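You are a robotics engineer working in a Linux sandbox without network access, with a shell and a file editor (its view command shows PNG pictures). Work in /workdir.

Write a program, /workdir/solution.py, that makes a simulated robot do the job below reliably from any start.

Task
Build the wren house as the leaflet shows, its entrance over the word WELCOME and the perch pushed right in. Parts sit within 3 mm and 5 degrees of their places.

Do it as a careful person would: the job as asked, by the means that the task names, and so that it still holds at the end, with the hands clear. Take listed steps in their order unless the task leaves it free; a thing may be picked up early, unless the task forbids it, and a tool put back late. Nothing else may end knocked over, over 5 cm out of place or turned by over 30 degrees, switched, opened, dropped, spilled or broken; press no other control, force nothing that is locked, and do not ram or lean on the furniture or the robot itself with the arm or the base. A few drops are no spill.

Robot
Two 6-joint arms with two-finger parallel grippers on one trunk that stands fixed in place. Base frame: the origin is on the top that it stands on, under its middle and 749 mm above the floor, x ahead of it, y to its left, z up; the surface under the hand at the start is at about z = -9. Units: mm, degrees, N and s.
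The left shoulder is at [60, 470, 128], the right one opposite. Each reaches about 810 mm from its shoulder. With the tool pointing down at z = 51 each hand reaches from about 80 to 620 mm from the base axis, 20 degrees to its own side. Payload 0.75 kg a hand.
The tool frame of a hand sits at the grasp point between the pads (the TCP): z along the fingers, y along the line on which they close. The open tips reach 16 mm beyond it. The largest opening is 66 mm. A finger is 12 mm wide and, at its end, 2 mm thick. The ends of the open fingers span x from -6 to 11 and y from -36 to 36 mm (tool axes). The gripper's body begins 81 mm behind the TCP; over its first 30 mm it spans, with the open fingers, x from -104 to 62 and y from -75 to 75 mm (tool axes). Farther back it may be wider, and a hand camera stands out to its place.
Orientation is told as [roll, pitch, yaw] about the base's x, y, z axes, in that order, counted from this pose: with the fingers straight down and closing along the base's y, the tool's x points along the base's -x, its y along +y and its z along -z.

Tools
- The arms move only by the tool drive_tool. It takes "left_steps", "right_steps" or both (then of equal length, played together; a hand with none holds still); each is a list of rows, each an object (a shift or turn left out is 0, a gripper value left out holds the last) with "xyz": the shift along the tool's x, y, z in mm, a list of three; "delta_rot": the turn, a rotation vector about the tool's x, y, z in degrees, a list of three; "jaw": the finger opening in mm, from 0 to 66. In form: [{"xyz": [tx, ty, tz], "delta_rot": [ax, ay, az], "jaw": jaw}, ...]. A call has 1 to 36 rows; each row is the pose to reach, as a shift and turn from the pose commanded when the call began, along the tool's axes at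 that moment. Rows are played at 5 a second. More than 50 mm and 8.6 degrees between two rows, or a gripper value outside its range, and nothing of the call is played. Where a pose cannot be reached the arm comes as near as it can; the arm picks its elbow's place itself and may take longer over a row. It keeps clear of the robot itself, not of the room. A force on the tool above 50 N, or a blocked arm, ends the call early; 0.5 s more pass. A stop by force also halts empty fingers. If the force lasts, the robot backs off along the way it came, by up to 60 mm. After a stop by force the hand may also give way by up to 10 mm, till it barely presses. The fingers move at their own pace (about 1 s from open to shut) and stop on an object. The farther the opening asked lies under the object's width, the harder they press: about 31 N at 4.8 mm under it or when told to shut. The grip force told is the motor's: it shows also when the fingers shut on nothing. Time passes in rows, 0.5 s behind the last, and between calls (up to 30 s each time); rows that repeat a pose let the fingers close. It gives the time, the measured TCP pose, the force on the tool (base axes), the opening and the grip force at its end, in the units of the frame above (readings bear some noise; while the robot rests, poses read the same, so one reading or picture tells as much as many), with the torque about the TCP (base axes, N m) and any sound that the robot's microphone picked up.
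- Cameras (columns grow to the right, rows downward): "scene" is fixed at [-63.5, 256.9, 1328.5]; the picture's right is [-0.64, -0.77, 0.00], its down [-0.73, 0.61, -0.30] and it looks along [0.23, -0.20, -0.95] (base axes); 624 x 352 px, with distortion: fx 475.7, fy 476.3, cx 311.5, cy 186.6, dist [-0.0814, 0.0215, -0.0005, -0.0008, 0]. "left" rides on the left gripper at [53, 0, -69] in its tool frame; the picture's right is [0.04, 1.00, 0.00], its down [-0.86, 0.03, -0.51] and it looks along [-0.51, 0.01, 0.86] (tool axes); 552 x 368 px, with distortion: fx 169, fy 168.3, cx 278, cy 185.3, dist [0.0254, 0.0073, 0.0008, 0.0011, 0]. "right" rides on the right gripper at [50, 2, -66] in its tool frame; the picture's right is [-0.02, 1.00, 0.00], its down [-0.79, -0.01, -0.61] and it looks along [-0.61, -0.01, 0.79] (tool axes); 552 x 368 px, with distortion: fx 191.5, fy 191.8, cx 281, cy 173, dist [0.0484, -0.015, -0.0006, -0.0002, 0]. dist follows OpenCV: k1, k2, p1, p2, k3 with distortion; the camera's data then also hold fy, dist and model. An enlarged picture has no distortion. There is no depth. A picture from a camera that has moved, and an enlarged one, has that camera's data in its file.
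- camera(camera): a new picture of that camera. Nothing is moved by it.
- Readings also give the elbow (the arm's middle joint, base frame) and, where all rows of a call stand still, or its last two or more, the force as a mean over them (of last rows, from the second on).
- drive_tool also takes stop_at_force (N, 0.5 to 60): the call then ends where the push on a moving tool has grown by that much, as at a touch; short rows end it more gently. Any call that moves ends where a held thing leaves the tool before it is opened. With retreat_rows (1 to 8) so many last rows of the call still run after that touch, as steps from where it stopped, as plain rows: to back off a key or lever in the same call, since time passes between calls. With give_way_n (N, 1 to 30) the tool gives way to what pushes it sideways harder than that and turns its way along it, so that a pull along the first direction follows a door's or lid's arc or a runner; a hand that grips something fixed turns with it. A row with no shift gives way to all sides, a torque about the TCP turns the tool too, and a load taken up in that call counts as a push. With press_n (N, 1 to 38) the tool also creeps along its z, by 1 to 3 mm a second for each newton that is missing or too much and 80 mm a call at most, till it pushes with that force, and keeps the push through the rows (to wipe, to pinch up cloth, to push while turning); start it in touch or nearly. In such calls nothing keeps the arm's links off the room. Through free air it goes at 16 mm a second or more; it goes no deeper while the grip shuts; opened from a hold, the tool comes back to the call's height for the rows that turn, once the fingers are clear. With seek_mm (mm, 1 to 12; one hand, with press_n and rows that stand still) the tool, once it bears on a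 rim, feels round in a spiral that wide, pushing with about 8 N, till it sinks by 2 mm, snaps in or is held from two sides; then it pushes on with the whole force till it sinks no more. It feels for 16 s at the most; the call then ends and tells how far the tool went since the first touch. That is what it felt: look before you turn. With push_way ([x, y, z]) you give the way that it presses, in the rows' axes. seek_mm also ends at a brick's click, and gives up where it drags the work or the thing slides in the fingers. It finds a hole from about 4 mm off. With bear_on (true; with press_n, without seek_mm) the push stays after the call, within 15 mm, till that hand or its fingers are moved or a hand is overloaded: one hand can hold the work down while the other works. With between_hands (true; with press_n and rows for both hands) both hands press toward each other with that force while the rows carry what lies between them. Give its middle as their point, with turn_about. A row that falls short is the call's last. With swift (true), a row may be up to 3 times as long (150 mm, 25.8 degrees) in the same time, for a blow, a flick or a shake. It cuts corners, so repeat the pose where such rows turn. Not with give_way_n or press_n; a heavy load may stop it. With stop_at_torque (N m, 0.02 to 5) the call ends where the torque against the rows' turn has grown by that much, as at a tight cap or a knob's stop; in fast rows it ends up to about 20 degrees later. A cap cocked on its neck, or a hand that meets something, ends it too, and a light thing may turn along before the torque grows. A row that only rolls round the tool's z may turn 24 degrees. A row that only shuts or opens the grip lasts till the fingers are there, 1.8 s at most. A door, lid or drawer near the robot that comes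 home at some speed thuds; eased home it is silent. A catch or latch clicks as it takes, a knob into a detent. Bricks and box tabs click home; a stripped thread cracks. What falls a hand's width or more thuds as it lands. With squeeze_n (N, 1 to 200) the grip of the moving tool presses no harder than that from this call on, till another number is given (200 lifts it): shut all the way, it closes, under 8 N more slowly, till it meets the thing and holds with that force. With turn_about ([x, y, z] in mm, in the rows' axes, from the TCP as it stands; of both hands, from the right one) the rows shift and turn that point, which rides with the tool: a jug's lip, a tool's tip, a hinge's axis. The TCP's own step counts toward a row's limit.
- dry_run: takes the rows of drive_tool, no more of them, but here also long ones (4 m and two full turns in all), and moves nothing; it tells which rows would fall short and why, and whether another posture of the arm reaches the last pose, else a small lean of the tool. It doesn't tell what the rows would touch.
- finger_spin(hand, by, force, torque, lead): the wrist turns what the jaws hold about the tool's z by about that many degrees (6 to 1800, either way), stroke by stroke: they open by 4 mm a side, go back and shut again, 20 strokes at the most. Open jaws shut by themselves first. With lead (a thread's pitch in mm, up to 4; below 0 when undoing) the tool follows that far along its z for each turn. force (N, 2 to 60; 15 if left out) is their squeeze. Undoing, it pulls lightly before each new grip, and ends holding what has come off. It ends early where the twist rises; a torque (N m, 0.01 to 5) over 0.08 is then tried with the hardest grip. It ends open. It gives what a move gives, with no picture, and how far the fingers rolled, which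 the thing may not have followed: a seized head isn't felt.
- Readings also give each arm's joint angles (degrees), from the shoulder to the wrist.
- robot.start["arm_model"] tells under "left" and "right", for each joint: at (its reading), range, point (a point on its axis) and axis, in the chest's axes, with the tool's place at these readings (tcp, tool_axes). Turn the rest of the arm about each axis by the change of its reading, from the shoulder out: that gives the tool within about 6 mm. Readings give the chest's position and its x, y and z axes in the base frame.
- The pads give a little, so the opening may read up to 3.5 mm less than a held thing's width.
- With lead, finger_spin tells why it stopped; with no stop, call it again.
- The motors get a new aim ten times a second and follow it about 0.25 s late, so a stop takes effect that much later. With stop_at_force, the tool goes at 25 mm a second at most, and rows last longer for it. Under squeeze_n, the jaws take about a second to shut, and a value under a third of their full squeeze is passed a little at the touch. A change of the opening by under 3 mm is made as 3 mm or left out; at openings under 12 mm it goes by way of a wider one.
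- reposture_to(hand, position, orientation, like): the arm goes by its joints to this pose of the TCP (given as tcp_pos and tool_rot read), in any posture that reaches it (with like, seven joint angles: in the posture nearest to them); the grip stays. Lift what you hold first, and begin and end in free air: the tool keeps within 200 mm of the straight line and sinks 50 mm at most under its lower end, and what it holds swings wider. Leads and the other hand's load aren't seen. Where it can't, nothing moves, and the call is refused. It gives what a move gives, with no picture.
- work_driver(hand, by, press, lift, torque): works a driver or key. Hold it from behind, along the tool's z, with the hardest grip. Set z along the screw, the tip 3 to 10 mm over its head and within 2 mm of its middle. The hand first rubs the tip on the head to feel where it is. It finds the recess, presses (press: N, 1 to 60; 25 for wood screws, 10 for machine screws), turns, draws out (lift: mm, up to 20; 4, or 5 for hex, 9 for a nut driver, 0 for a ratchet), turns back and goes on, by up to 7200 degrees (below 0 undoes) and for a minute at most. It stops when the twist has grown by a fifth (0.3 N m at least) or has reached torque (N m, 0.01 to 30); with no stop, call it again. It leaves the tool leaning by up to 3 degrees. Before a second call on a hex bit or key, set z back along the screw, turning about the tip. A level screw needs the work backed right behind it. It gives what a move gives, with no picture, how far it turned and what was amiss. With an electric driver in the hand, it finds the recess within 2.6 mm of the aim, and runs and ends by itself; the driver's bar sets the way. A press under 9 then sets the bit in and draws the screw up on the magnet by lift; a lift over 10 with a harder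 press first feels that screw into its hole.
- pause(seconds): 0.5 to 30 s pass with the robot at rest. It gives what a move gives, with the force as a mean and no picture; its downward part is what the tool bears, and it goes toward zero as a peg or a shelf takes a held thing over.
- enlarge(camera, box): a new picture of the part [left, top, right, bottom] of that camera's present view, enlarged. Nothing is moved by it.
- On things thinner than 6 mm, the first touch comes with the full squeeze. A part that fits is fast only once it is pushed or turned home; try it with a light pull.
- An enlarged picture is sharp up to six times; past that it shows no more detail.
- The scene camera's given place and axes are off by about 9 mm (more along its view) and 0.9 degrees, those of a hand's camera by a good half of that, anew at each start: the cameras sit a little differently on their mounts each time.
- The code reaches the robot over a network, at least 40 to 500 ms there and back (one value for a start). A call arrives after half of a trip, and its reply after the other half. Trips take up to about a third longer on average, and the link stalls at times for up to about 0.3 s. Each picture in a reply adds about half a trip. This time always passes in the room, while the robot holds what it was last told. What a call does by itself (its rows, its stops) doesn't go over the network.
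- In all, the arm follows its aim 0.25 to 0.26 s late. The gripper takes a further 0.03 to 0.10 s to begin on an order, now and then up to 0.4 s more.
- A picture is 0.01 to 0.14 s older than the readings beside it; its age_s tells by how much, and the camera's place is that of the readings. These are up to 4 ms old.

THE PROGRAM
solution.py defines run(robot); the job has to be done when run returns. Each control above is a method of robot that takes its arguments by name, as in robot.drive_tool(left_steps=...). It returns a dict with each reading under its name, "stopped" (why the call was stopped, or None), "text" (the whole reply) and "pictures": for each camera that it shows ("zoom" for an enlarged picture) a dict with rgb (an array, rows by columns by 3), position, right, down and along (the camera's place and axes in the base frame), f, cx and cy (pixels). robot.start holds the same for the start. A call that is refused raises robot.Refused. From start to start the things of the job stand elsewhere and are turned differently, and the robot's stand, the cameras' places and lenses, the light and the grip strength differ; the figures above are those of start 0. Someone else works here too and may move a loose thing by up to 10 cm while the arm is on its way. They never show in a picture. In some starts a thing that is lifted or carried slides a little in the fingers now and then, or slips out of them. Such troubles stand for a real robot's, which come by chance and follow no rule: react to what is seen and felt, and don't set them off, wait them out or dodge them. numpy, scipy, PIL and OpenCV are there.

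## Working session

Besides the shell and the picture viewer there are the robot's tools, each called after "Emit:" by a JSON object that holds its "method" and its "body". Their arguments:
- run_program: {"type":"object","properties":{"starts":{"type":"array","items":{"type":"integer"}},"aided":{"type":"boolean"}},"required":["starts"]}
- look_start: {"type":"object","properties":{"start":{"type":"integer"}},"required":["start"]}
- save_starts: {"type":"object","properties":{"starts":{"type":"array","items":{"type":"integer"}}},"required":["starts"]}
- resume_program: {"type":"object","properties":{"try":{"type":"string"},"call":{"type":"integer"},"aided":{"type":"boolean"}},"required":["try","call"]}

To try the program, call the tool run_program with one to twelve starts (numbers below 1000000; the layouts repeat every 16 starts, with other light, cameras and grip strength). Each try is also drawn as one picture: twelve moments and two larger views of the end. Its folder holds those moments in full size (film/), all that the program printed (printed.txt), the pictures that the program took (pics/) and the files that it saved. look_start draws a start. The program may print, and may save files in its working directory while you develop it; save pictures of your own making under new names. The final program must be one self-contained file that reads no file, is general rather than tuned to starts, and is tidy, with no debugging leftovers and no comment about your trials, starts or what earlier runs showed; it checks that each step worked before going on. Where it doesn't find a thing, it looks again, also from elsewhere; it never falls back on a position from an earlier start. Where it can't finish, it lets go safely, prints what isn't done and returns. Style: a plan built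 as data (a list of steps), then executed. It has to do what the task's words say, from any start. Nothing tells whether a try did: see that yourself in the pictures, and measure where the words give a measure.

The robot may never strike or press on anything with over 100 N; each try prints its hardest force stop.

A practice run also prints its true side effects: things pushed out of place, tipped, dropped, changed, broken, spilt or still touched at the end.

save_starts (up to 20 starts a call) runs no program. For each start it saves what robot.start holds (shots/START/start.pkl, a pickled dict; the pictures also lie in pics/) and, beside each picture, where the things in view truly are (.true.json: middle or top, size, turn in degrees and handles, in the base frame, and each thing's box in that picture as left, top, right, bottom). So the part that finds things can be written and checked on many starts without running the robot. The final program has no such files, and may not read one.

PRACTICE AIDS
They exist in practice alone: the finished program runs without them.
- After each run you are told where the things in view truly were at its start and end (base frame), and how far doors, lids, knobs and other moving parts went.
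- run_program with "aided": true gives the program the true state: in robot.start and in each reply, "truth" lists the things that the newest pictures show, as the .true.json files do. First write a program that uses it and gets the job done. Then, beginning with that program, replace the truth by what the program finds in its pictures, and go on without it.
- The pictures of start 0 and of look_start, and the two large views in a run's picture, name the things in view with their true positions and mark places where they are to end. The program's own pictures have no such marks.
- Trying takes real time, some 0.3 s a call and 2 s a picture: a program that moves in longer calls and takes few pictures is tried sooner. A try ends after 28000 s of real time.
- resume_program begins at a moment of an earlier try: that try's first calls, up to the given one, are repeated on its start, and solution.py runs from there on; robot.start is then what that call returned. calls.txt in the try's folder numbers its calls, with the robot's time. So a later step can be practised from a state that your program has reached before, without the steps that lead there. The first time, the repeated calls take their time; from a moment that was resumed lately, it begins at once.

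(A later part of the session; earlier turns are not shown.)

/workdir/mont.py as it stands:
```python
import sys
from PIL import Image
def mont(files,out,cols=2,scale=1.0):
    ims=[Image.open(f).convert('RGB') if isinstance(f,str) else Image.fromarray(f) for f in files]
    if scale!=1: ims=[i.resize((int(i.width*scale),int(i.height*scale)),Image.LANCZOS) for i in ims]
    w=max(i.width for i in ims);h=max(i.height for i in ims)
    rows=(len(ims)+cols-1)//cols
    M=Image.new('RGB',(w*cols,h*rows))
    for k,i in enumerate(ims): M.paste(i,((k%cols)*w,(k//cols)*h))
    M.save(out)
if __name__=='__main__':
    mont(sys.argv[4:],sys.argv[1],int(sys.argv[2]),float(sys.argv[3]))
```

Emit:
{"method": "run_program", "body": {"starts": [0,11,1,4]}}

```text
start 0: the program ran to its end; ended at 1258 s after 1119 calls; force stops 0; side effects: the hand isn't clear of wren perch; picture: runs/023_start0/film.png
truly, at the start (base frame, mm): wren house floor middle [334.0, -75.0, 7.0], turned -94.0 degrees; entrance gable middle [370.0, 228.0, 61.0], turned 87.0 degrees; plain gable middle [406.0, 223.0, 61.0], turned -96.0 degrees; side board middle [303.0, 295.0, 19.0], turned 87.0 degrees; side board middle [296.0, 167.0, 19.0], turned 87.0 degrees; side board middle [243.0, 298.0, 19.0], turned -93.0 degrees; side board middle [236.0, 170.0, 19.0], turned -93.0 degrees; roof slat middle [389.0, -192.0, 12.0], turned 88.0 degrees; roof slat middle [375.0, -273.0, 12.0], turned 88.0 degrees; roof slat middle [372.0, -334.0, 12.0], turned 88.0 degrees; roof slat middle [366.0, -417.0, 12.0], turned 70.0 degrees; ridge beam middle [200.0, -263.0, 20.0], turned 88.0 degrees; chimney pot middle [254.0, -260.0, 17.0], turned -41.0 degrees; perch middle [221.0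, -359.0, 5.0], turned 104.0 degrees; roof rack middle [315.0, -301.0, -1.0], turned -92.0 degrees; wall rack middle [335.0, 229.0, 1.0], turned -93.0 degrees
truly, at the end (base frame, mm): wren house floor middle [300.0, 2.0, 7.0], turned 5.0 degrees; entrance gable middle [303.0, -39.0, 71.0], turned 5.0 degrees; plain gable middle [293.0, 74.0, 71.0], turned -175.0 degrees; side board middle [352.0, 22.0, 69.0], turned 95.0 degrees; side board middle [352.0, 23.0, 29.0], turned -85.0 degrees; roof slat middle [361.0, 24.0, 99.0], turned -175.0 degrees; roof slat middle [327.0, 20.0, 123.0], turned -175.0 degrees; roof slat middle [269.0, 15.0, 123.0], turned 5.0 degrees; roof slat middle [235.0, 12.0, 99.0], turned -175.0 degrees; ridge beam middle [298.0, 18.0, 137.0], turned -85.0 degrees; chimney pot middle [298.0, 17.0, 165.0], turned 100.0 degrees; perch middle [306.0, -62.0, 50.0], turned 4.0 degrees; wall rack middle [343.0, 234.0, 1.0], turned -91.0 degrees; roof rack middle [314.0, -301.0, -1.0], turned -92.0 degrees; wren house leaflet middle [585.0, -54.0, 123.0], turned -93.0 degrees
step 14 the perch doesn't show where it should
step 14 the perch doesn't show where it should
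step 14 the perch doesn't show where it should

start 11: the program ran to its end; ended at 1160 s after 976 calls; force stops 0; side effects: the hand isn't clear of wren slat3; picture: runs/023_start11/film.png
truly, at the start (base frame, mm): wren house floor middle [353.0, 23.0, 12.0], turned -92.0 degrees; entrance gable middle [391.0, 300.0, 65.0], turned 89.0 degrees; plain gable middle [456.0, 299.0, 65.0], turned -91.0 degrees; side board middle [322.0, 365.0, 24.0], turned 89.0 degrees; side board middle [387.0, 189.0, 24.0], turned -10.0 degrees; side board middle [262.0, 366.0, 24.0], turned -91.0 degrees; side board middle [260.0, 238.0, 24.0], turned -91.0 degrees; roof slat middle [416.0, -151.0, 16.0], turned -84.0 degrees; roof slat middle [410.0, -216.0, 16.0], turned 89.0 degrees; roof slat middle [400.0, -273.0, 16.0], turned 93.0 degrees; roof slat middle [414.0, -345.0, 16.0], turned 94.0 degrees; ridge beam middle [227.0, -219.0, 24.0], turned 96.0 degrees; chimney pot middle [298.0, -202.0, 21.0], turned 119.0 degrees; perch middle [259.0, -330.0, 9.0], turned 81.0 degrees; roof rack middle [343.0, -245.0, 3.0], turned -91.0 degrees; wall rack middle [356.0, 300.0, 6.0], turned -91.0 degrees
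truly, at the end (base frame, mm): wren house floor middle [301.0, 19.0, 12.0], turned 4.0 degrees; entrance gable middle [304.0, -22.0, 75.0], turned 4.0 degrees; plain gable middle [296.0, 90.0, 75.0], turned -176.0 degrees; side board middle [246.0, 30.0, 74.0], turned 94.0 degrees; side board middle [246.0, 30.0, 34.0], turned -86.0 degrees; roof slat middle [237.0, 30.0, 104.0], turned 4.0 degrees; roof slat middle [329.0, 37.0, 127.0], turned -176.0 degrees; roof slat middle [271.0, 32.0, 127.0], turned 4.0 degrees; roof slat middle [363.0, 39.0, 104.0], turned 4.0 degrees; ridge beam middle [300.0, 34.0, 142.0], turned 94.0 degrees; chimney pot middle [300.0, 34.0, 169.0], turned 50.0 degrees; perch middle [305.0, -44.0, 54.0], turned 1.0 degrees; roof rack middle [343.0, -245.0, 3.0], turned -91.0 degrees; wall rack middle [356.0, 300.0, 6.0], turned -91.0 degrees; wren house leaflet middle [617.0, 27.0, 128.0], turned -91.0 degrees
step 14 the perch doesn't show where it should
step 14 the perch doesn't show where it should
step 14 the perch doesn't show where it should

start 1: the program ran to its end; ended at 1135 s after 824 calls; force stops 0; side effects: wren slat3 is still touched; wren slat0 is still touched; wren side2 does not stay where it was left; wren side0 does not stay where it was left; wren side3 does not stay where it was left; wren floor does not stay where it was left; picture: runs/023_start1/film.png
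truly, at the start (base frame, mm): wren house floor middle [368.0, -30.0, 12.0], turned -87.0 degrees; entrance gable middle [388.0, 279.0, 66.0], turned 90.0 degrees; plain gable middle [454.0, 280.0, 66.0], turned -90.0 degrees; side board middle [341.0, 259.0, 24.0], turned -83.0 degrees; side board middle [317.0, 214.0, 24.0], turned 90.0 degrees; side board middle [256.0, 344.0, 24.0], turned -90.0 degrees; side board middle [256.0, 214.0, 24.0], turned -90.0 degrees; roof slat middle [421.0, -142.0, 15.0], turned 93.0 degrees; roof slat middle [412.0, -231.0, 15.0], turned 94.0 degrees; roof slat middle [416.0, -296.0, 15.0], turned 93.0 degrees; roof slat middle [413.0, -361.0, 15.0], turned 88.0 degrees; ridge beam middle [241.0, -227.0, 24.0], turned 90.0 degrees; chimney pot middle [282.0, -265.0, 21.0], turned 73.0 degrees; perch middle [278.0, -328.0, 9.0], turned 100.0 degrees; roof rack middle [360.0, -261.0, 3.0], turned -90.0 degrees; wall rack middle [352.0, 279.0, 6.0], turned -90.0 degrees
truly, at the end (base frame, mm): wren house floor middle [305.0, -2.0, 19.0], turned -1.0 degrees; entrance gable middle [289.0, -43.0, 92.0], turned -1.0 degrees; plain gable middle [291.0, 71.0, 92.0], turned 179.0 degrees; roof slat middle [345.0, 13.0, 135.0], turned 179.0 degrees; roof slat middle [221.0, 16.0, 105.0], turned 179.0 degrees; roof slat middle [248.0, 14.0, 136.0], turned 179.0 degrees; roof slat middle [307.0, 13.0, 156.0], turned -1.0 degrees; ridge beam middle [273.0, 15.0, 157.0], turned -91.0 degrees; chimney pot middle [282.0, -265.0, 21.0], turned 73.0 degrees; perch middle [278.0, -328.0, 9.0], turned 100.0 degrees; wall rack middle [352.0, 279.0, 6.0], turned -90.0 degrees; wren house leaflet middle [618.0, 10.0, 128.0], turned -90.0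 degrees; roof rack middle [360.0, -261.0, 3.0], turned -90.0 degrees
step 12 the slat doesn't show where it should
step 12 the slat doesn't show where it should
step 12 the slat doesn't show where it should

start 4: the program ran to its end; ended at 376 s after 343 calls; force stops 0; side effects: none; picture: runs/023_start4/film.png
truly, at the start (base frame, mm): wren house floor middle [405.0, 13.0, 7.0], turned -97.0 degrees; entrance gable middle [428.0, 275.0, 57.0], turned 83.0 degrees; plain gable middle [489.0, 268.0, 57.0], turned -97.0 degrees; side board middle [370.0, 342.0, 18.0], turned 83.0 degrees; side board middle [391.0, 270.0, 18.0], turned 93.0 degrees; side board middle [314.0, 349.0, 18.0], turned -97.0 degrees; side board middle [300.0, 230.0, 18.0], turned -97.0 degrees; roof slat middle [390.0, -182.0, 11.0], turned 85.0 degrees; roof slat middle [397.0, -238.0, 11.0], turned 83.0 degrees; roof slat middle [389.0, -298.0, 11.0], turned 83.0 degrees; roof slat middle [366.0, -364.0, 11.0], turned 75.0 degrees; ridge beam middle [228.0, -222.0, 19.0], turned 86.0 degrees; chimney pot middle [268.0, -261.0, 16.0], turned -17.0 degrees; perch middle [237.0, -335.0, 5.0], turned -97.0 degrees; roof rack middle [333.0, -260.0, -1.0], turned -97.0 degrees; wall rack middle [396.0, 279.0, 1.0], turned -97.0 degrees
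truly, at the end (base frame, mm): wren house floor middle [260.0, 0.0, 7.0], turned 0.0 degrees; entrance gable middle [260.0, -38.0, 66.0], turned 0.0 degrees; plain gable middle [260.0, 66.0, 66.0], turned -180.0 degrees; side board middle [369.0, 343.0, 18.0], turned 83.0 degrees; side board middle [390.0, 270.0, 18.0], turned 93.0 degrees; side board middle [317.0, 9.0, 60.0], turned 88.0 degrees; side board middle [299.0, 230.0, 18.0], turned -97.0 degrees; roof slat middle [390.0, -182.0, 11.0], turned 85.0 degrees; roof slat middle [397.0, -238.0, 11.0], turned 83.0 degrees; roof slat middle [389.0, -298.0, 11.0], turned 83.0 degrees; roof slat middle [366.0, -364.0, 11.0], turned 75.0 degrees; ridge beam middle [228.0, -222.0, 19.0], turned 86.0 degrees; chimney pot middle [268.0, -261.0, 16.0], turned -17.0 degrees; perch middle [237.0, -335.0, 5.0], turned -97.0 degrees; roof rack middle [333.0, -260.0, -1.0], turned -97.0 degrees; wren house leaflet middle [627.0, -20.0, 125.0], turned -97.0 degrees
step 4 the board doesn't show where it should
step 4 the board doesn't show where it should
step 4 the board doesn't show where it should
```

View /workdir/runs/023_start0/film.png

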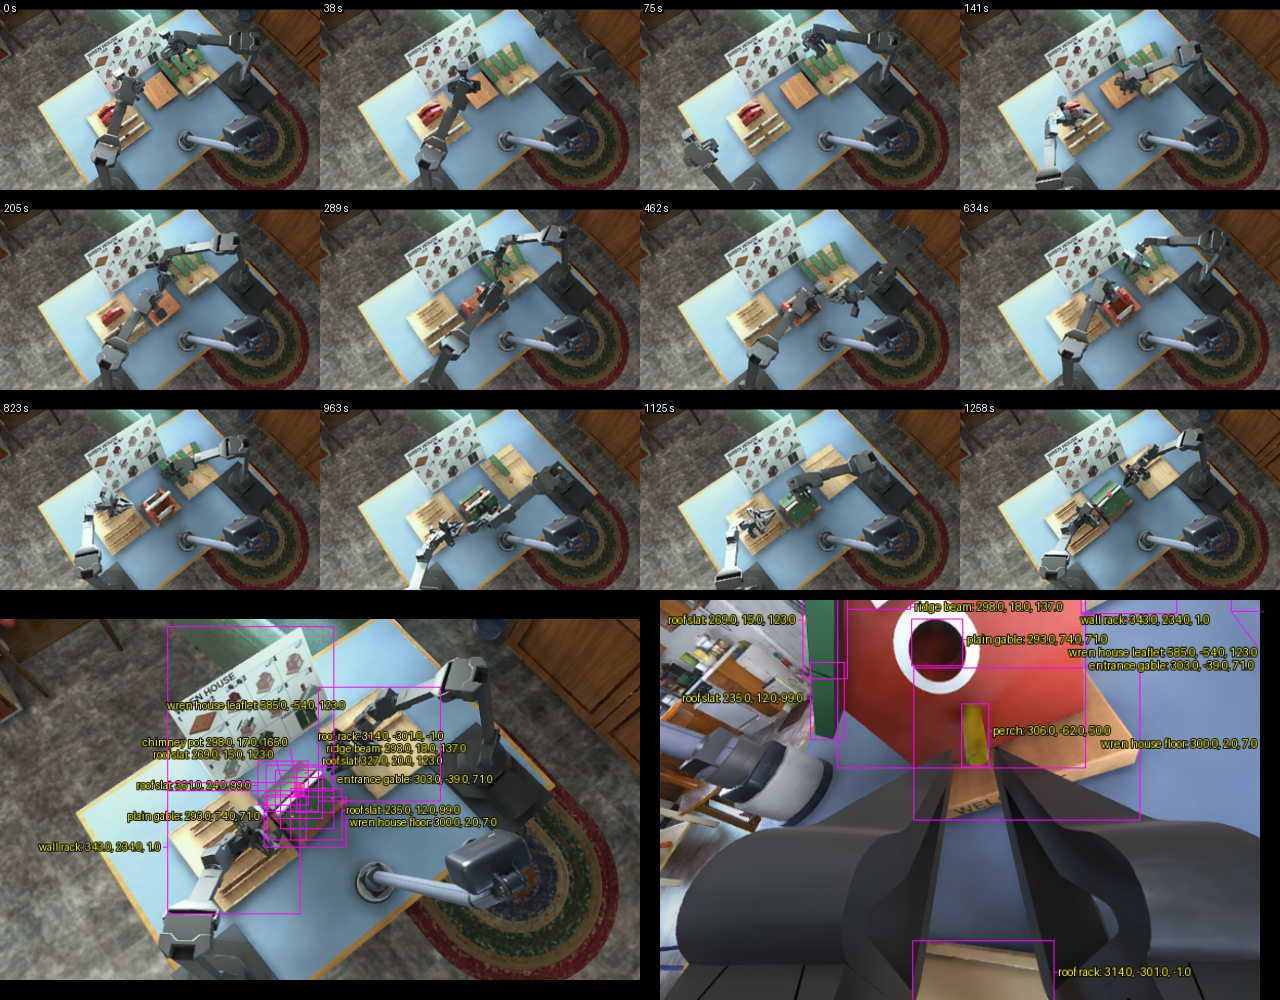

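```bash
cd /workdir
cat l.sh v.sh; cut -c1-170 runs/023_start0/log.txt | grep -v "@.*@" | awk '{print}' | sed -n '1,200p' | grep -E "STEP|grasp|TROUBLE|tamp|urge|enter|REFUS|slow|SOUND|STOP|grip"
```

```text
#!/bin/bash
# l.sh run from_step [to_step]
sed -n "/STEP $2 /,/STEP ${3:-99} /p" /workdir/runs/$1/log.txt | sed 's/@\[[^]]*\] lips//; s/|[0-9]*s//; s/ see / #/; s/floor=0/F/' | cut -c1-${W:-130}
#!/bin/bash
# v.sh run cols scale n...
r=$1;c=$2;s=$3;shift 3;python3 /workdir/mont.py /workdir/pics/a.png $c $s $(for n in "$@";do printf "/workdir/runs/$r/v%03d.jpg " $n;done)
0|0s STEP 0 find the parts real 0 cpu 0
78|93s STEP 1 lay the floor within reach of both hands real 131 cpu 34
92|143s grip 5.4
108|163s STEP 2 plain gable onto the back pegs real 185 cpu 37
108|163s grasp left 4.0 jaw 23 tip [ 0.   0.  98.6] z [ 0.  0. -1.] q [-64.  20.  83.  -4.  78. 114.]
124|183s grip 15.2
156|215s STEP 3 entrance gable onto the pegs over WELCOME real 243 cpu 40
156|215s grasp left 4.7 jaw 36 tip [ 0.   0.  98.6] z [ 0.3  0.  -0.9] q [-76.  39.  53.  16.  84. 100.]
167|231s grip 15.6
242|300s STEP 4 first lower side board real 351 cpu 45
242|300s grasp left 6.0 jaw 30 tip [ 9.1  0.  28.2] z [ 0.2  0.  -1. ] q [ -59.   33.   75.   -9.   64. -149.]
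259|328s grip 8.8
320|384s STEP 5 second lower side board real 449 cpu 52
320|384s grasp left 6.2 jaw 30 tip [18.1  0.  28.2] z [ 0.  0. -1.] q [-73.  34.  73.  -4.  74.  15.]
331|401s grip 8.8
357|432s enter False
382|452s enter False
400|465s enter False
427|491s urge 1
441|504s STEP 6 first upper side board real 601 cpu 64
441|504s grasp left 1.0 jaw 30 tip [ 0.   0.  28.2] z [ 0.  0. -1.] q [-72.  28.  74.  -4.  78.  16.]
454|526s grip 8.8
487|562s STEP 7 second upper side board real 657 cpu 71
487|562s grasp left 2.1 jaw 30 tip [ 0.   0.  28.2] z [-0.2  0.  -1. ] q [ -58.   30.   73.   -9.   70. -148.]
499|582s grip 8.8
526|610s enter False
548|628s enter False
591|662s enter False
614|679s enter False
637|698s enter False
673|730s STEP 8 ridge beam real 884 cpu 89
673|730s grasp right 1.4 jaw 34 tip [ 0.   0.  16.1] z [ 0.  0. -1.] q [ 67.  30.  61.   2.  89. 152.]
685|746s grip 12.8
734|796s STEP 9 first lower roof slat real 961 cpu 94
734|796s grasp right 6.2 jaw 60 tip [0. 0. 3.] z [ 0.   0.3 -0.9] q [ 46.  41.  59.  41.  90. 133.]
751|824s grip 39.2
781|860s STEP 10 second lower roof slat real 1021 cpu 100
781|860s grasp right 7.3 jaw 60 tip [ 0.  12.1  3. ] z [ 0.  -0.3 -0.9] q [ 88.  12. 106. -45.  48.  15.]
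794|879s grip 39.2
839|924s STEP 11 first upper roof slat real 1101 cpu 110
839|924s grasp right 15.3 jaw 52 tip [ 0.  12.1  3. ] z [ 0.  -0.2 -1. ] q [ 85.  36.  61. -33.  92.  -5.]
850|944s grip 39.2
907|1000s STEP 12 second upper roof slat real 1188 cpu 123
907|1000s grasp right 14.4 jaw 60 tip [0. 0. 3.] z [ 0.   0.2 -1. ] q [ 51.  43.  49.  36. 101. 141.]
```

```bash
cd /workdir && W=150 ./l.sh 023_start0 11; echo; W=150 ./l.sh 023_start11 14; echo; W=150 ./l.sh 023_start4 4
```

```text
839 STEP 11 first upper roof slat real 1101 cpu 110
839 grasp right 15.3 jaw 52 tip [ 0.  12.1  3. ] z [ 0.  -0.2 -1. ] q [ 85.  36.  61. -33.  92.  -5.]
843 #145 slat=0.95 @[376.1 -334.7 6.2 87.7]
846 #146 slat=0.96 @[376. -334.8 6.1 87.7]
848 #147 slat=0.96 @[376. -334.8 6. 87.6]
850 grip 39.2
857 #148 F.92 slat=0.85  [-1. -1. 35.3] [-0.4 -1. 34.9] ang [-0.2 0.5 -0.3] d[0.8 -0.1 -0.9 -0.1 0.5 0.1]
860 #149 F.90 slat=0.90  [-0.3 0.1 21.8] [-0.3 0.1 21.1] ang [-0.3 0.1 -0. ] d[0.8 -0.1 -0.7 -0.2 0.5 0.1]
866 #150 F.87 slat=0.88  [-0.5 -0.4 16. ] [-0.5 -0.4 15.1] ang [-0.5 0.1 -0. ] d[1.1 -0.2 -1. -0.1 0.5 0.1]
878 #151 F.85 slat=0.88  [-0.3 1.1 16.2] [-0.1 1.1 15.6] ang [-0.3 0.1 -0.1] d[0.9 -0.2 -0.8 -0.1 0.5 0.1]
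884 #152 F.88 slat=0.89  [-0.5 0.7 16.1] [-0.6 0.7 15.3] ang [-0.4 0. 0. ] d[0.8 -0.1 -0.8 -0.1 0.5 0.1]
898 #153 F.85 slat=0.87  [0.1 0.5 16.2] [0.1 0.5 15.3] ang [-0.5 -0. 0. ] d[0.9 -0.2 -0.8 -0. 0.5 0.2]
902 #154 F.73 slat=0.87  [0.4 -0.2 7.9] [0.3 -0.2 7.4] ang [-0.2 0.3 0. ] d[0.8 -0.1 -0.7 -0.4 0.4 0. ]
907 #155 F.74 slat=0.90  [-0.4 -0.4 -0.2] [-0.4 -0.4 -0.1] ang [0. 0.1 -0. ] d[-0.3 -0.3 -3.1 0.1 0.1 0. ]
907 STEP 12 second upper roof slat real 1188 cpu 123
907 grasp right 14.4 jaw 60 tip [0. 0. 3.] z [ 0.   0.2 -1. ] q [ 51.  43.  49.  36. 101. 141.]
911 #156 slat=0.96 @[379.1 -273.8 6.4 87.6]
914 #157 slat=0.96 @[378.9 -273.9 6.4 87.6]
916 #158 slat=0.97 @[378.8 -273.9 6.4 87.6]
918 grip 39.2
926 #159 F.91 slat=0.92  [1.1 -1.1 32.6] [1.1 -1.1 32.7] ang [0.1 0.5 0. ] d[-0. -0. -0.5 0.5 0.3 0.2]
929 #160 F.93 slat=0.92  [1. -2.1 20.6] [1.1 -2.1 19.5] ang [-0.5 -0.1 -0. ] d[-0.2 -0. -0.4 0.5 0.2 0.2]
935 #161 F.85 slat=0.91  [0.1 -0.3 16.1] [0. -0.3 15.1] ang [-0.5 0.1 0. ] d[-0.1 0. -0.3 0.5 0.2 0.2]
938 #162 F.80 slat=0.87  [0.4 -0.7 8.4] [0.2 -0.7 7.8] ang [-0.3 0.1 0.1] d[0. 0.1 -0.6 0.5 0.3 0.2]
943 #163 F.71 slat=0.96  [0.7 -0.1 0.2] [0.7 -0.1 0.3] ang [0. 0. 0.] d[0.7 -0.3 -2.5 -0.2 0. 0.1]
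943 STEP 13 chimney pot real 1245 cpu 130
943 grasp right 2.0 jaw 43 tip [ 0.   0.  16.1] z [ 0.  0. -1.] q [ 67.  30.  56.   2.  94. 152.]
948 #164 pot=0.91 @[257.4 -260.3 -1.9 135.4]
951 #165 pot=0.93 @[257.2 -260.2 -1.9 134.2]
955 #166 pot=0.94 @[257.4 -260.2 -1.9 133.8]
957 grip 21.6
964 #167 F.00 pot=0.89  [-1.3 -1.6 33.7] ang [-0. 0.2 0.6] d[0.4 0. -0.6 0.2 0.1 -0.3]
967 #168 F.00 pot=0.89  [-0.7 -0.4 19.9] ang [-0.1 0.2 0.3] d[0.4 0. -0.6 0.2 0.1 -0.3]
975 #169 F.00 pot=0.89  [-0.5 -0.3 15.9] ang [-0.3 0. 0.6] d[0.4 0. -0.6 0.2 0.1 -0.9]
979 #170 F.00 pot=0.89  [-0.3 0.1 15.5] ang [0.1 -0.1 0.4] d[0.4 0.1 -0.6 0.2 0.1 -1.3]
991 #171 F.00 pot=0.89  [-0.3 -0.4 14.8] ang [-0. 0.1 -0.4] d[0.4 0.1 -0.6 0.2 0.1 -1.1]
1001 #172 F.00 pot=0.89  [-0.3 -0.7 14.7] ang [-0.1 0.1 0.3] d[0.5 0.1 -0.7 0.2 0.1 -1.2]
1005 #173 F.00 pot=0.90  [-0.3 -0.5 5.1] ang [-0. 0.1 0.6] d[0.5 0. -0.9 0.2 0.1 -1.4]
1008 #174 F.00 pot=0.87  [0.6 -0.8 0.4] ang [-0.1 -0.2 0.8] d[0.4 0. -0.5 0.1 0.1 -2. ]
1013 #175 F.00 pot=0.88  [0.4 -0.4 0. ] ang [-0.5 -0. 0. ] d[0.4 -0.4 0. -0.5 -0. 0. ]
1013 STEP 14 perch, pushed right in real 1340 cpu 138
1013 grasp right 5.5 jaw 32 tip [  0.    1.  -26.2] z [0.  0.8 0.6] q [ 41.  18. 113.  58.  59. 100.]
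1017 #176 perch=0.96 @[210.6 -362.7 4.3 104.1]
1020 #177 perch=0.94 @[210.8 -362.8 4.4 104.1]
1022 #178 perch=0.95 @[210.9 -362.7 4.4 104.1]
1024 grip 10.8
1031 #179 F.66 perch=0.88  [0.7 0.3 36.7] ang [1.3 0.5 1.8] d[-0.2 0.1 0.4 1.6 1. 0.9]
1034 #180 F.71 perch=0.87  [-0.6 0.7 25.3] ang [0.1 0.2 0.7] d[-0.3 0.2 0.5 2.2 1. 1.3]
1040 #181 F.59 perch=0.87  [-0.5 0.6 25.3] ang [-0. 0. 0.9] d[-0.2 0.2 0.4 2.4 0.8 1.3]
1050 #182 F.63 perch=0.88  [-0. 0.5 18.5] ang [-0.5 -0.2 0. ] d[0. 0.2 0.2 2.7 0.4 1.4]
1056 #183 F.57 perch=0.92  [0.6 -0. 18.8] ang [-0.8 -0.2 0.1] d[0.2 0.1 -0.1 2.7 0.1 1.5]
1068 #184 F.54 perch=0.89  [0.2 -0.1 19.2] ang [-0.1 -0.2 0.2] d[0.2 0.2 -0.1 2.9 -0.1 1.5]
1072 #185 F.88 perch=0.87  [0.2 0.2 13.3] ang [0.2 -0.1 0.2] d[0.2 0.1 -0.2 3. 0.2 1.4]
1074 urge 1
1076 #186 F.89 perch=0.88  [0.2 -0.3 11.8] ang [0.2 1.3 0.1] d[-0. 0.2 0.1 3.1 0.2 1.4]
1080 #187 F.85 perch=0.82  [1.1 -2.1 6.7] ang [-2.7 -1. -0.9] d[-1.3 0. 0.7 3.4 -3.5 1.1]
1082 urge 1
1084 #188 F.45 perch=0.84  [7. -4.5 7.2] ang [-3.2 -1.8 -1.4] d[-2.4 0. 1.3 3.2 -7.5 1.1]
1086 urge 2
1088 #189 F.30 perch=0.81  [9.1 -4.8 6.7] ang [-3.7 -1.2 -1.4] d[-3.3 -0.1 1.8 2.9 -12.1 1.1]
1090 urge 3
1092 #190 F.37 perch=0.64  [11.8 -9.9 7. ] ang [-1.7 1. -1.1] d[-2.7 -0.1 -0.1 3.2 -15.3 1.1]
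1094 urge 4
1096 #191 F.10 perch=0.68  [12.7 -9.5 8.2] ang [-4.2 0.1 -1.5] d[-3.5 -0. -1.7 3. -21.6 1. ]
1098 urge 5
1100 #192 F.00 perch=0.57  [14.3 -13.4 6.7] ang [-2.4 1.2 -1.2] d[-3.8 -0.1 -3.2 2.7 -25.9 0.9]
1102 urge 6
1104 #193 F.00 perch=0.56  [13.8 -13. 6.6] ang [-2.6 0.3 -0.8] d[-4.6 -0.1 -4.7 3.2 -31.1 1. ]
1106 urge 7
1108 #194 F.00 perch=0.45  [14.6 -15.5 4. ] ang [-0.3 0.6 -0.4] d[-4.4 -0.2 -5. 4.6 -34. 1.2]
1115 #195 F.02 perch=0.19  [0.6 0.2 3.9] ang [-0.1 1.3 0. ] d[0.1 0. -1.7 -0.1 1.3 0. ]
1115 TROUBLE the perch doesn't show where it should
1117 #196 F.07 perch=0.19  [0.2 0.5 3.7] ang [-0.2 0.9 0. ] d[-0.2 -0. -1.6 -0.2 0.9 0. ]
1117 TROUBLE the perch doesn't show where it should
1119 #197 F.06 perch=0.20  [0.2 0.6 3.6] ang [-0.2 1.2 0. ] d[-0.3 -0.1 -1.6 -0.2 1.2 0. ]
1119 TROUBLE the perch doesn't show where it should

886 STEP 14 perch, pushed right in real 1173 cpu 119
886 grasp right 5.3 jaw 32 tip [  0.   1. -26.] z [0.  0.8 0.6] q [ 44.  19. 110.  55.  56. 112.]
890 #144 perch=0.96 @[240.1 -330.1 9.2 80.4]
893 #145 perch=0.95 @[239.7 -329.9 9.2 80.4]
899 #146 perch=0.91 @[240.1 -329.7 9.2 80.5]
901 grip 10.8
908 #147 F.66 perch=0.91  [-0.1 -0.5 37.5] ang [0.5 -0.3 0.4] d[-0.1 0.3 -0.4 0.6 0.4 0.2]
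911 #148 F.65 perch=0.91  [-0.1 0.6 25.1] ang [-0.2 -0. 0.2] d[-0.1 0.3 -0.5 0.7 0.5 0.3]
917 #149 F.50 perch=0.93  [-0.2 0.8 24.9] ang [-0.4 -0.2 0.2] d[-0.1 0.4 -0.4 0.7 0.2 0.3]
925 #150 F.46 perch=0.92  [0.2 0.4 19.1] ang [-0.6 -0.5 0. ] d[0. 0.4 -0.5 0.6 0. 0.3]
929 #151 F.85 perch=0.92  [0.1 -0.1 10.4] ang [0.1 -0. -0.1] d[-0. 0.4 -0.3 0.5 0.9 0.2]
931 urge 1
933 #152 F.84 perch=0.90  [0.5 -1.5 7.8] ang [0.9 0.7 -0.1] d[-0.1 0.4 -0.1 0.5 1.2 0.2]
937 #153 F.70 perch=0.86  [1.8 -8.2 1.2] ang [1.4 1.6 -1.2] d[-0.4 0.4 0.3 0.3 2. 0.3]
939 urge 1
941 #154 F.65 perch=0.84  [1.9 -8.8 1.2] ang [1.1 1.4 -0.8] d[-0.4 0.4 0.5 0.4 2.4 0.2]
943 urge 2
945 #155 F.50 perch=0.85  [4.5 -9.9 1. ] ang [0.8 1.2 -1.2] d[-0.4 0.4 0.4 0.2 2. 0.2]
947 urge 3
949 #156 F.31 perch=0.80  [12.3 -10.3 2.5] ang [1.2 0.7 -1.4] d[-0.5 0.3 0.5 -0. 1.8 0.1]
951 urge 4
953 #157 F.07 perch=0.81  [13.4 -11.4 3. ] ang [1.1 1.4 -1.6] d[-0.8 0.2 0.6 -0.1 0.8 -0.2]
955 urge 5
957 #158 F.04 perch=0.79  [14.7 -12.6 3.8] ang [0.6 2.6 -1.6] d[-1.5 0.2 0.9 -0.2 -0.8 -0.3]
959 urge 6
961 #159 F.11 perch=0.70  [17.8 -14.8 5. ] ang [0.3 2.8 -1.6] d[-2.3 0.3 0.4 -0.2 -2.8 -0.2]
963 urge 7
965 #160 F.00 perch=0.67  [19.8 -15.4 5.7] ang [-1.2 2.1 -0.9] d[-3.2 0.4 -0.5 0.1 -6.7 0. ]
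972 #161 F.31 perch=0.24  [0.3 0. 6.1] ang [-0.4 0.8 0. ] d[-0. 0. -2.8 -0.4 0.8 0. ]
972 TROUBLE the perch doesn't show where it should
974 #162 F.38 perch=0.24  [-0.5 -0.1 5.8] ang [-0.6 0.8 0. ] d[-0.6 -0.1 -2.8 -0.6 0.8 0. ]
974 TROUBLE the perch doesn't show where it should
976 #163 F.33 perch=0.22  [-1. -0.3 5.6] ang [-0.8 1. 0. ] d[-1.1 -0.2 -2.8 -0.8 1. 0. ]
976 TROUBLE the perch doesn't show where it should

278 STEP 4 first lower side board real 369 cpu 45
278 grasp left 4.7 jaw 29 tip [16.9  0.  26.3] z [ 0.2  0.  -1. ] q [ -60.   33.   76.   -7.   61. -149.]
282 #34 board=0.94 @[307.6 351.4 -1.2 83.5]
285 #35 board=0.95 @[307.5 351.4 -1.2 83.5]
287 #36 board=0.96 @[307.5 351. -1.4 83.5]
289 grip 8.0
297 #37 F.93 board=0.90  [-1.8 -1.1 106.7] [-1.8 -1.5 106.7] ang [-0.5 0. -0.2] d[-1.8 0.4 0.7 -0.7 0.1 0. ]
300 #38 F.94 board=0.90  [-1. 0.6 93.9] [-1. 0.6 93.6] ang [-0. 0.2 0.1] d[-1.9 0.4 0.8 -0.6 0.2 0. ]
312 #39 F.93 board=0.88  [-0.6 1.8 91.2] [-0.6 1.5 91.2] ang [0.1 -0. -0.2] d[-1.9 0.4 0.8 -0.6 0.3 0.1]
318 #40 F.94 board=0.87  [-0.5 1.3 92.2] [-0.5 1. 92.2] ang [0. 0. -0.2] d[-2. 0.4 0.8 -0.6 0.3 0.1]
326 #41 F.94 board=0.89  [-0.3 1.2 91.8] [-0.3 0.9 91.9] ang [0.1 -0.1 -0.2] d[-2.1 0.4 0.8 -0.7 0.3 0.1]
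330 #42 F.93 board=0.88  [0.6 1.6 84.2] [0.6 1.5 85. ] ang [0.2 -0.5 -0. ] d[-2.1 0.4 0.9 -0.7 0.3 0.1]
334 #43 F.92 board=0.62  [2.5 0.7 62.9] [1.5 0.9 76.5] ang [-1.3 -8.2 0. ] d[-1.9 0.9 1.5 -2.3 8.1 0.5]
339 #44 F.93 board=0.23  [22. 2.6 84.5] [6.1 1.7 31.7] ang [-4.7 33.5 0.9] d[-0.2 0.2 37.2 -4.7 33.6 1. ]
339 TROUBLE the board doesn't show where it should
341 #45 F.94 board=0.25  [22.1 1.6 84.8] [6.5 3.4 32.4] ang [-4.5 33.1 2.5] d[0.2 0.4 37.6 -4.4 33.2 2.6]
341 TROUBLE the board doesn't show where it should
343 #46 F.94 board=0.26  [22.2 1.3 84.8] [7.1 3.9 33.2] ang [-4.4 32.6 3. ] d[0.6 0.5 37.8 -4.4 32.6 3.1]
343 TROUBLE the board doesn't show where it should
```

```bash
cd /workdir && ./v.sh 023_start11 2 0.7 149 151 152 153 155 156 158 161
```

```text
(no output)
```

View /workdir/pics/a.png

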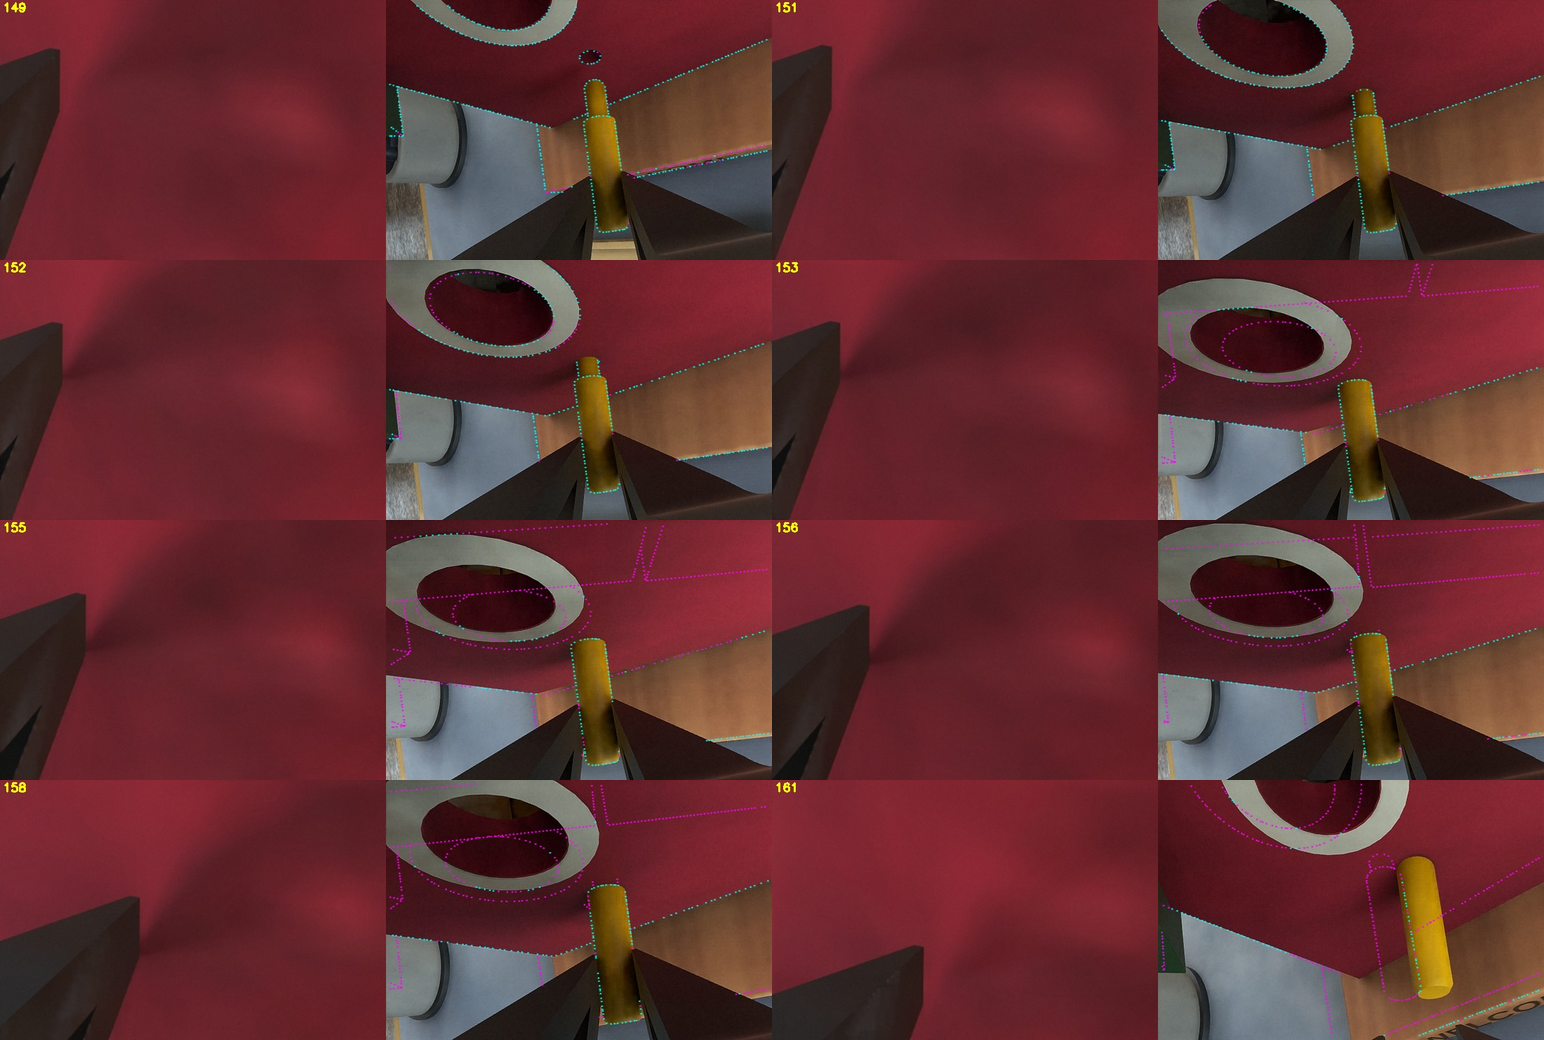

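```bash
cd /workdir && ./v.sh 023_start4 2 0.7 41 42 43 44; W=150 ./l.sh 023_start1 11
```

```text
726 STEP 11 first upper roof slat real 1074 cpu 95
726 grasp right 15.2 jaw 61 tip [0. 0. 3.] z [ 0.  0. -1.] q [ 85.  29.  72. -36.  79.   0.]
730 #116 slat=0.95 @[419.3 -295.5 9.5 93.1]
733 #117 slat=0.95 @[419. -295.5 9.5 93.1]
737 #118 slat=0.95 @[419.1 -295.4 9.4 93.1]
739 grip 39.6
746 #119 F.85 slat=0.89  [-0.6 -1. 33.2] [-1.1 -1. 32.6] ang [-0.3 -0. 0.2] d[0.2 0.2 -0.6 -0.2 0. -0. ]
749 #120 F.92 slat=0.93  [0.3 -0.7 20.9] [-0.1 -0.7 20.7] ang [-0.1 0. 0.2] d[0.2 0.2 -0.5 -0.3 0.1 0. ]
757 #121 F.90 slat=0.95  [0.4 -0.1 16.1] [0.1 -0.1 15.6] ang [-0.3 0. 0.2] d[0.3 0.2 -0.5 -0.3 0.1 -0. ]
761 #122 F.00 slat=0.96  [-0.3 0.6 7. ] [-0.4 0.6 6.7] ang [-0.2 0.2 0.1] d[0.3 0.2 -0.6 -0.4 0. 0. ]
766 #123 F.68 slat=0.97  [-0.6 -0.4 -0.2] [-0.6 -0.4 -0.1] ang [0.1 0.2 -0. ] d[-0.5 -0.3 -2.5 0. 0.2 0. ]
766 STEP 12 second upper roof slat real 1143 cpu 107
766 grasp right 21.2 jaw 61 tip [0. 0. 3.] z [ 0.   0.3 -0.9] q [ 50.  38.  58.  39.  90. 142.]
770 #124 slat=0.94 @[416.2 -360. 9.4 88.1]
773 #125 slat=0.94 @[415.9 -360. 9.4 88.1]
776 #126 slat=0.92 @[416.1 -360.1 9.4 88.1]
778 grip 39.6
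785 #127 F.91 slat=0.91  [-1.6 -0.4 36.6] [-2.7 -0.4 36.7] ang [0. -1.7 0.5] d[0.4 0.3 -0.5 -1.1 -0.1 -0.7]
788 #128 F.87 slat=0.91  [-0.5 -0.2 21.6] [-1.2 -0.2 21.3] ang [-0.2 0.2 0.3] d[0.3 0.3 -0.4 -0.9 -0.1 -0.6]
802 #129 F.84 slat=0.86  [0. -0.4 14.8] [0. -0.4 15.2] ang [0.2 0.5 -0. ] d[0.3 0.3 -0.3 -0.7 -0.1 -0.5]
808 #130 F.88 slat=0.88  [0.1 -0.1 15.6] [0.1 -0.1 16.1] ang [0.2 0.7 0. ] d[0.2 0.3 -0.4 -0.5 -0.1 -0.5]
812 #131 F.88 slat=0.87  [0. -0.4 8.3] [0. -0.4 9.3] ang [0.5 0.6 0. ] d[0.3 0.2 -0.3 -0.5 0. -0.5]
815 #132 F.88 slat=0.92  [-0.6 -0.7 5.6] [-0.7 -0.7 6.2] ang [0.3 0.5 0. ] d[0.5 0.2 -0.6 0.1 -0.1 -0.3]
820 #133 F.00 slat=0.23  [-1.3 -0.2 1.5] [-0.9 -0.2 2.1] ang [0.3 -1.2 -0.2] d[-0.8 -0.1 -0.6 0.3 -1.2 -0.2]
820 TROUBLE the slat doesn't show where it should
822 #134 F.00 slat=0.22  [-1.7 -0.3 1.5] [-1. -0.3 2.3] ang [0.4 -1.6 -0.3] d[-1.1 -0.1 -0.5 0.4 -1.6 -0.2]
822 TROUBLE the slat doesn't show where it should
824 #135 F.00 slat=0.22  [-2.1 0.1 0.7] [-1.1 0. 2.3] ang [0.8 -2. -0.5] d[-1.2 0.2 -0.8 0.7 -2. -0.4]
824 TROUBLE the slat doesn't show where it should
```

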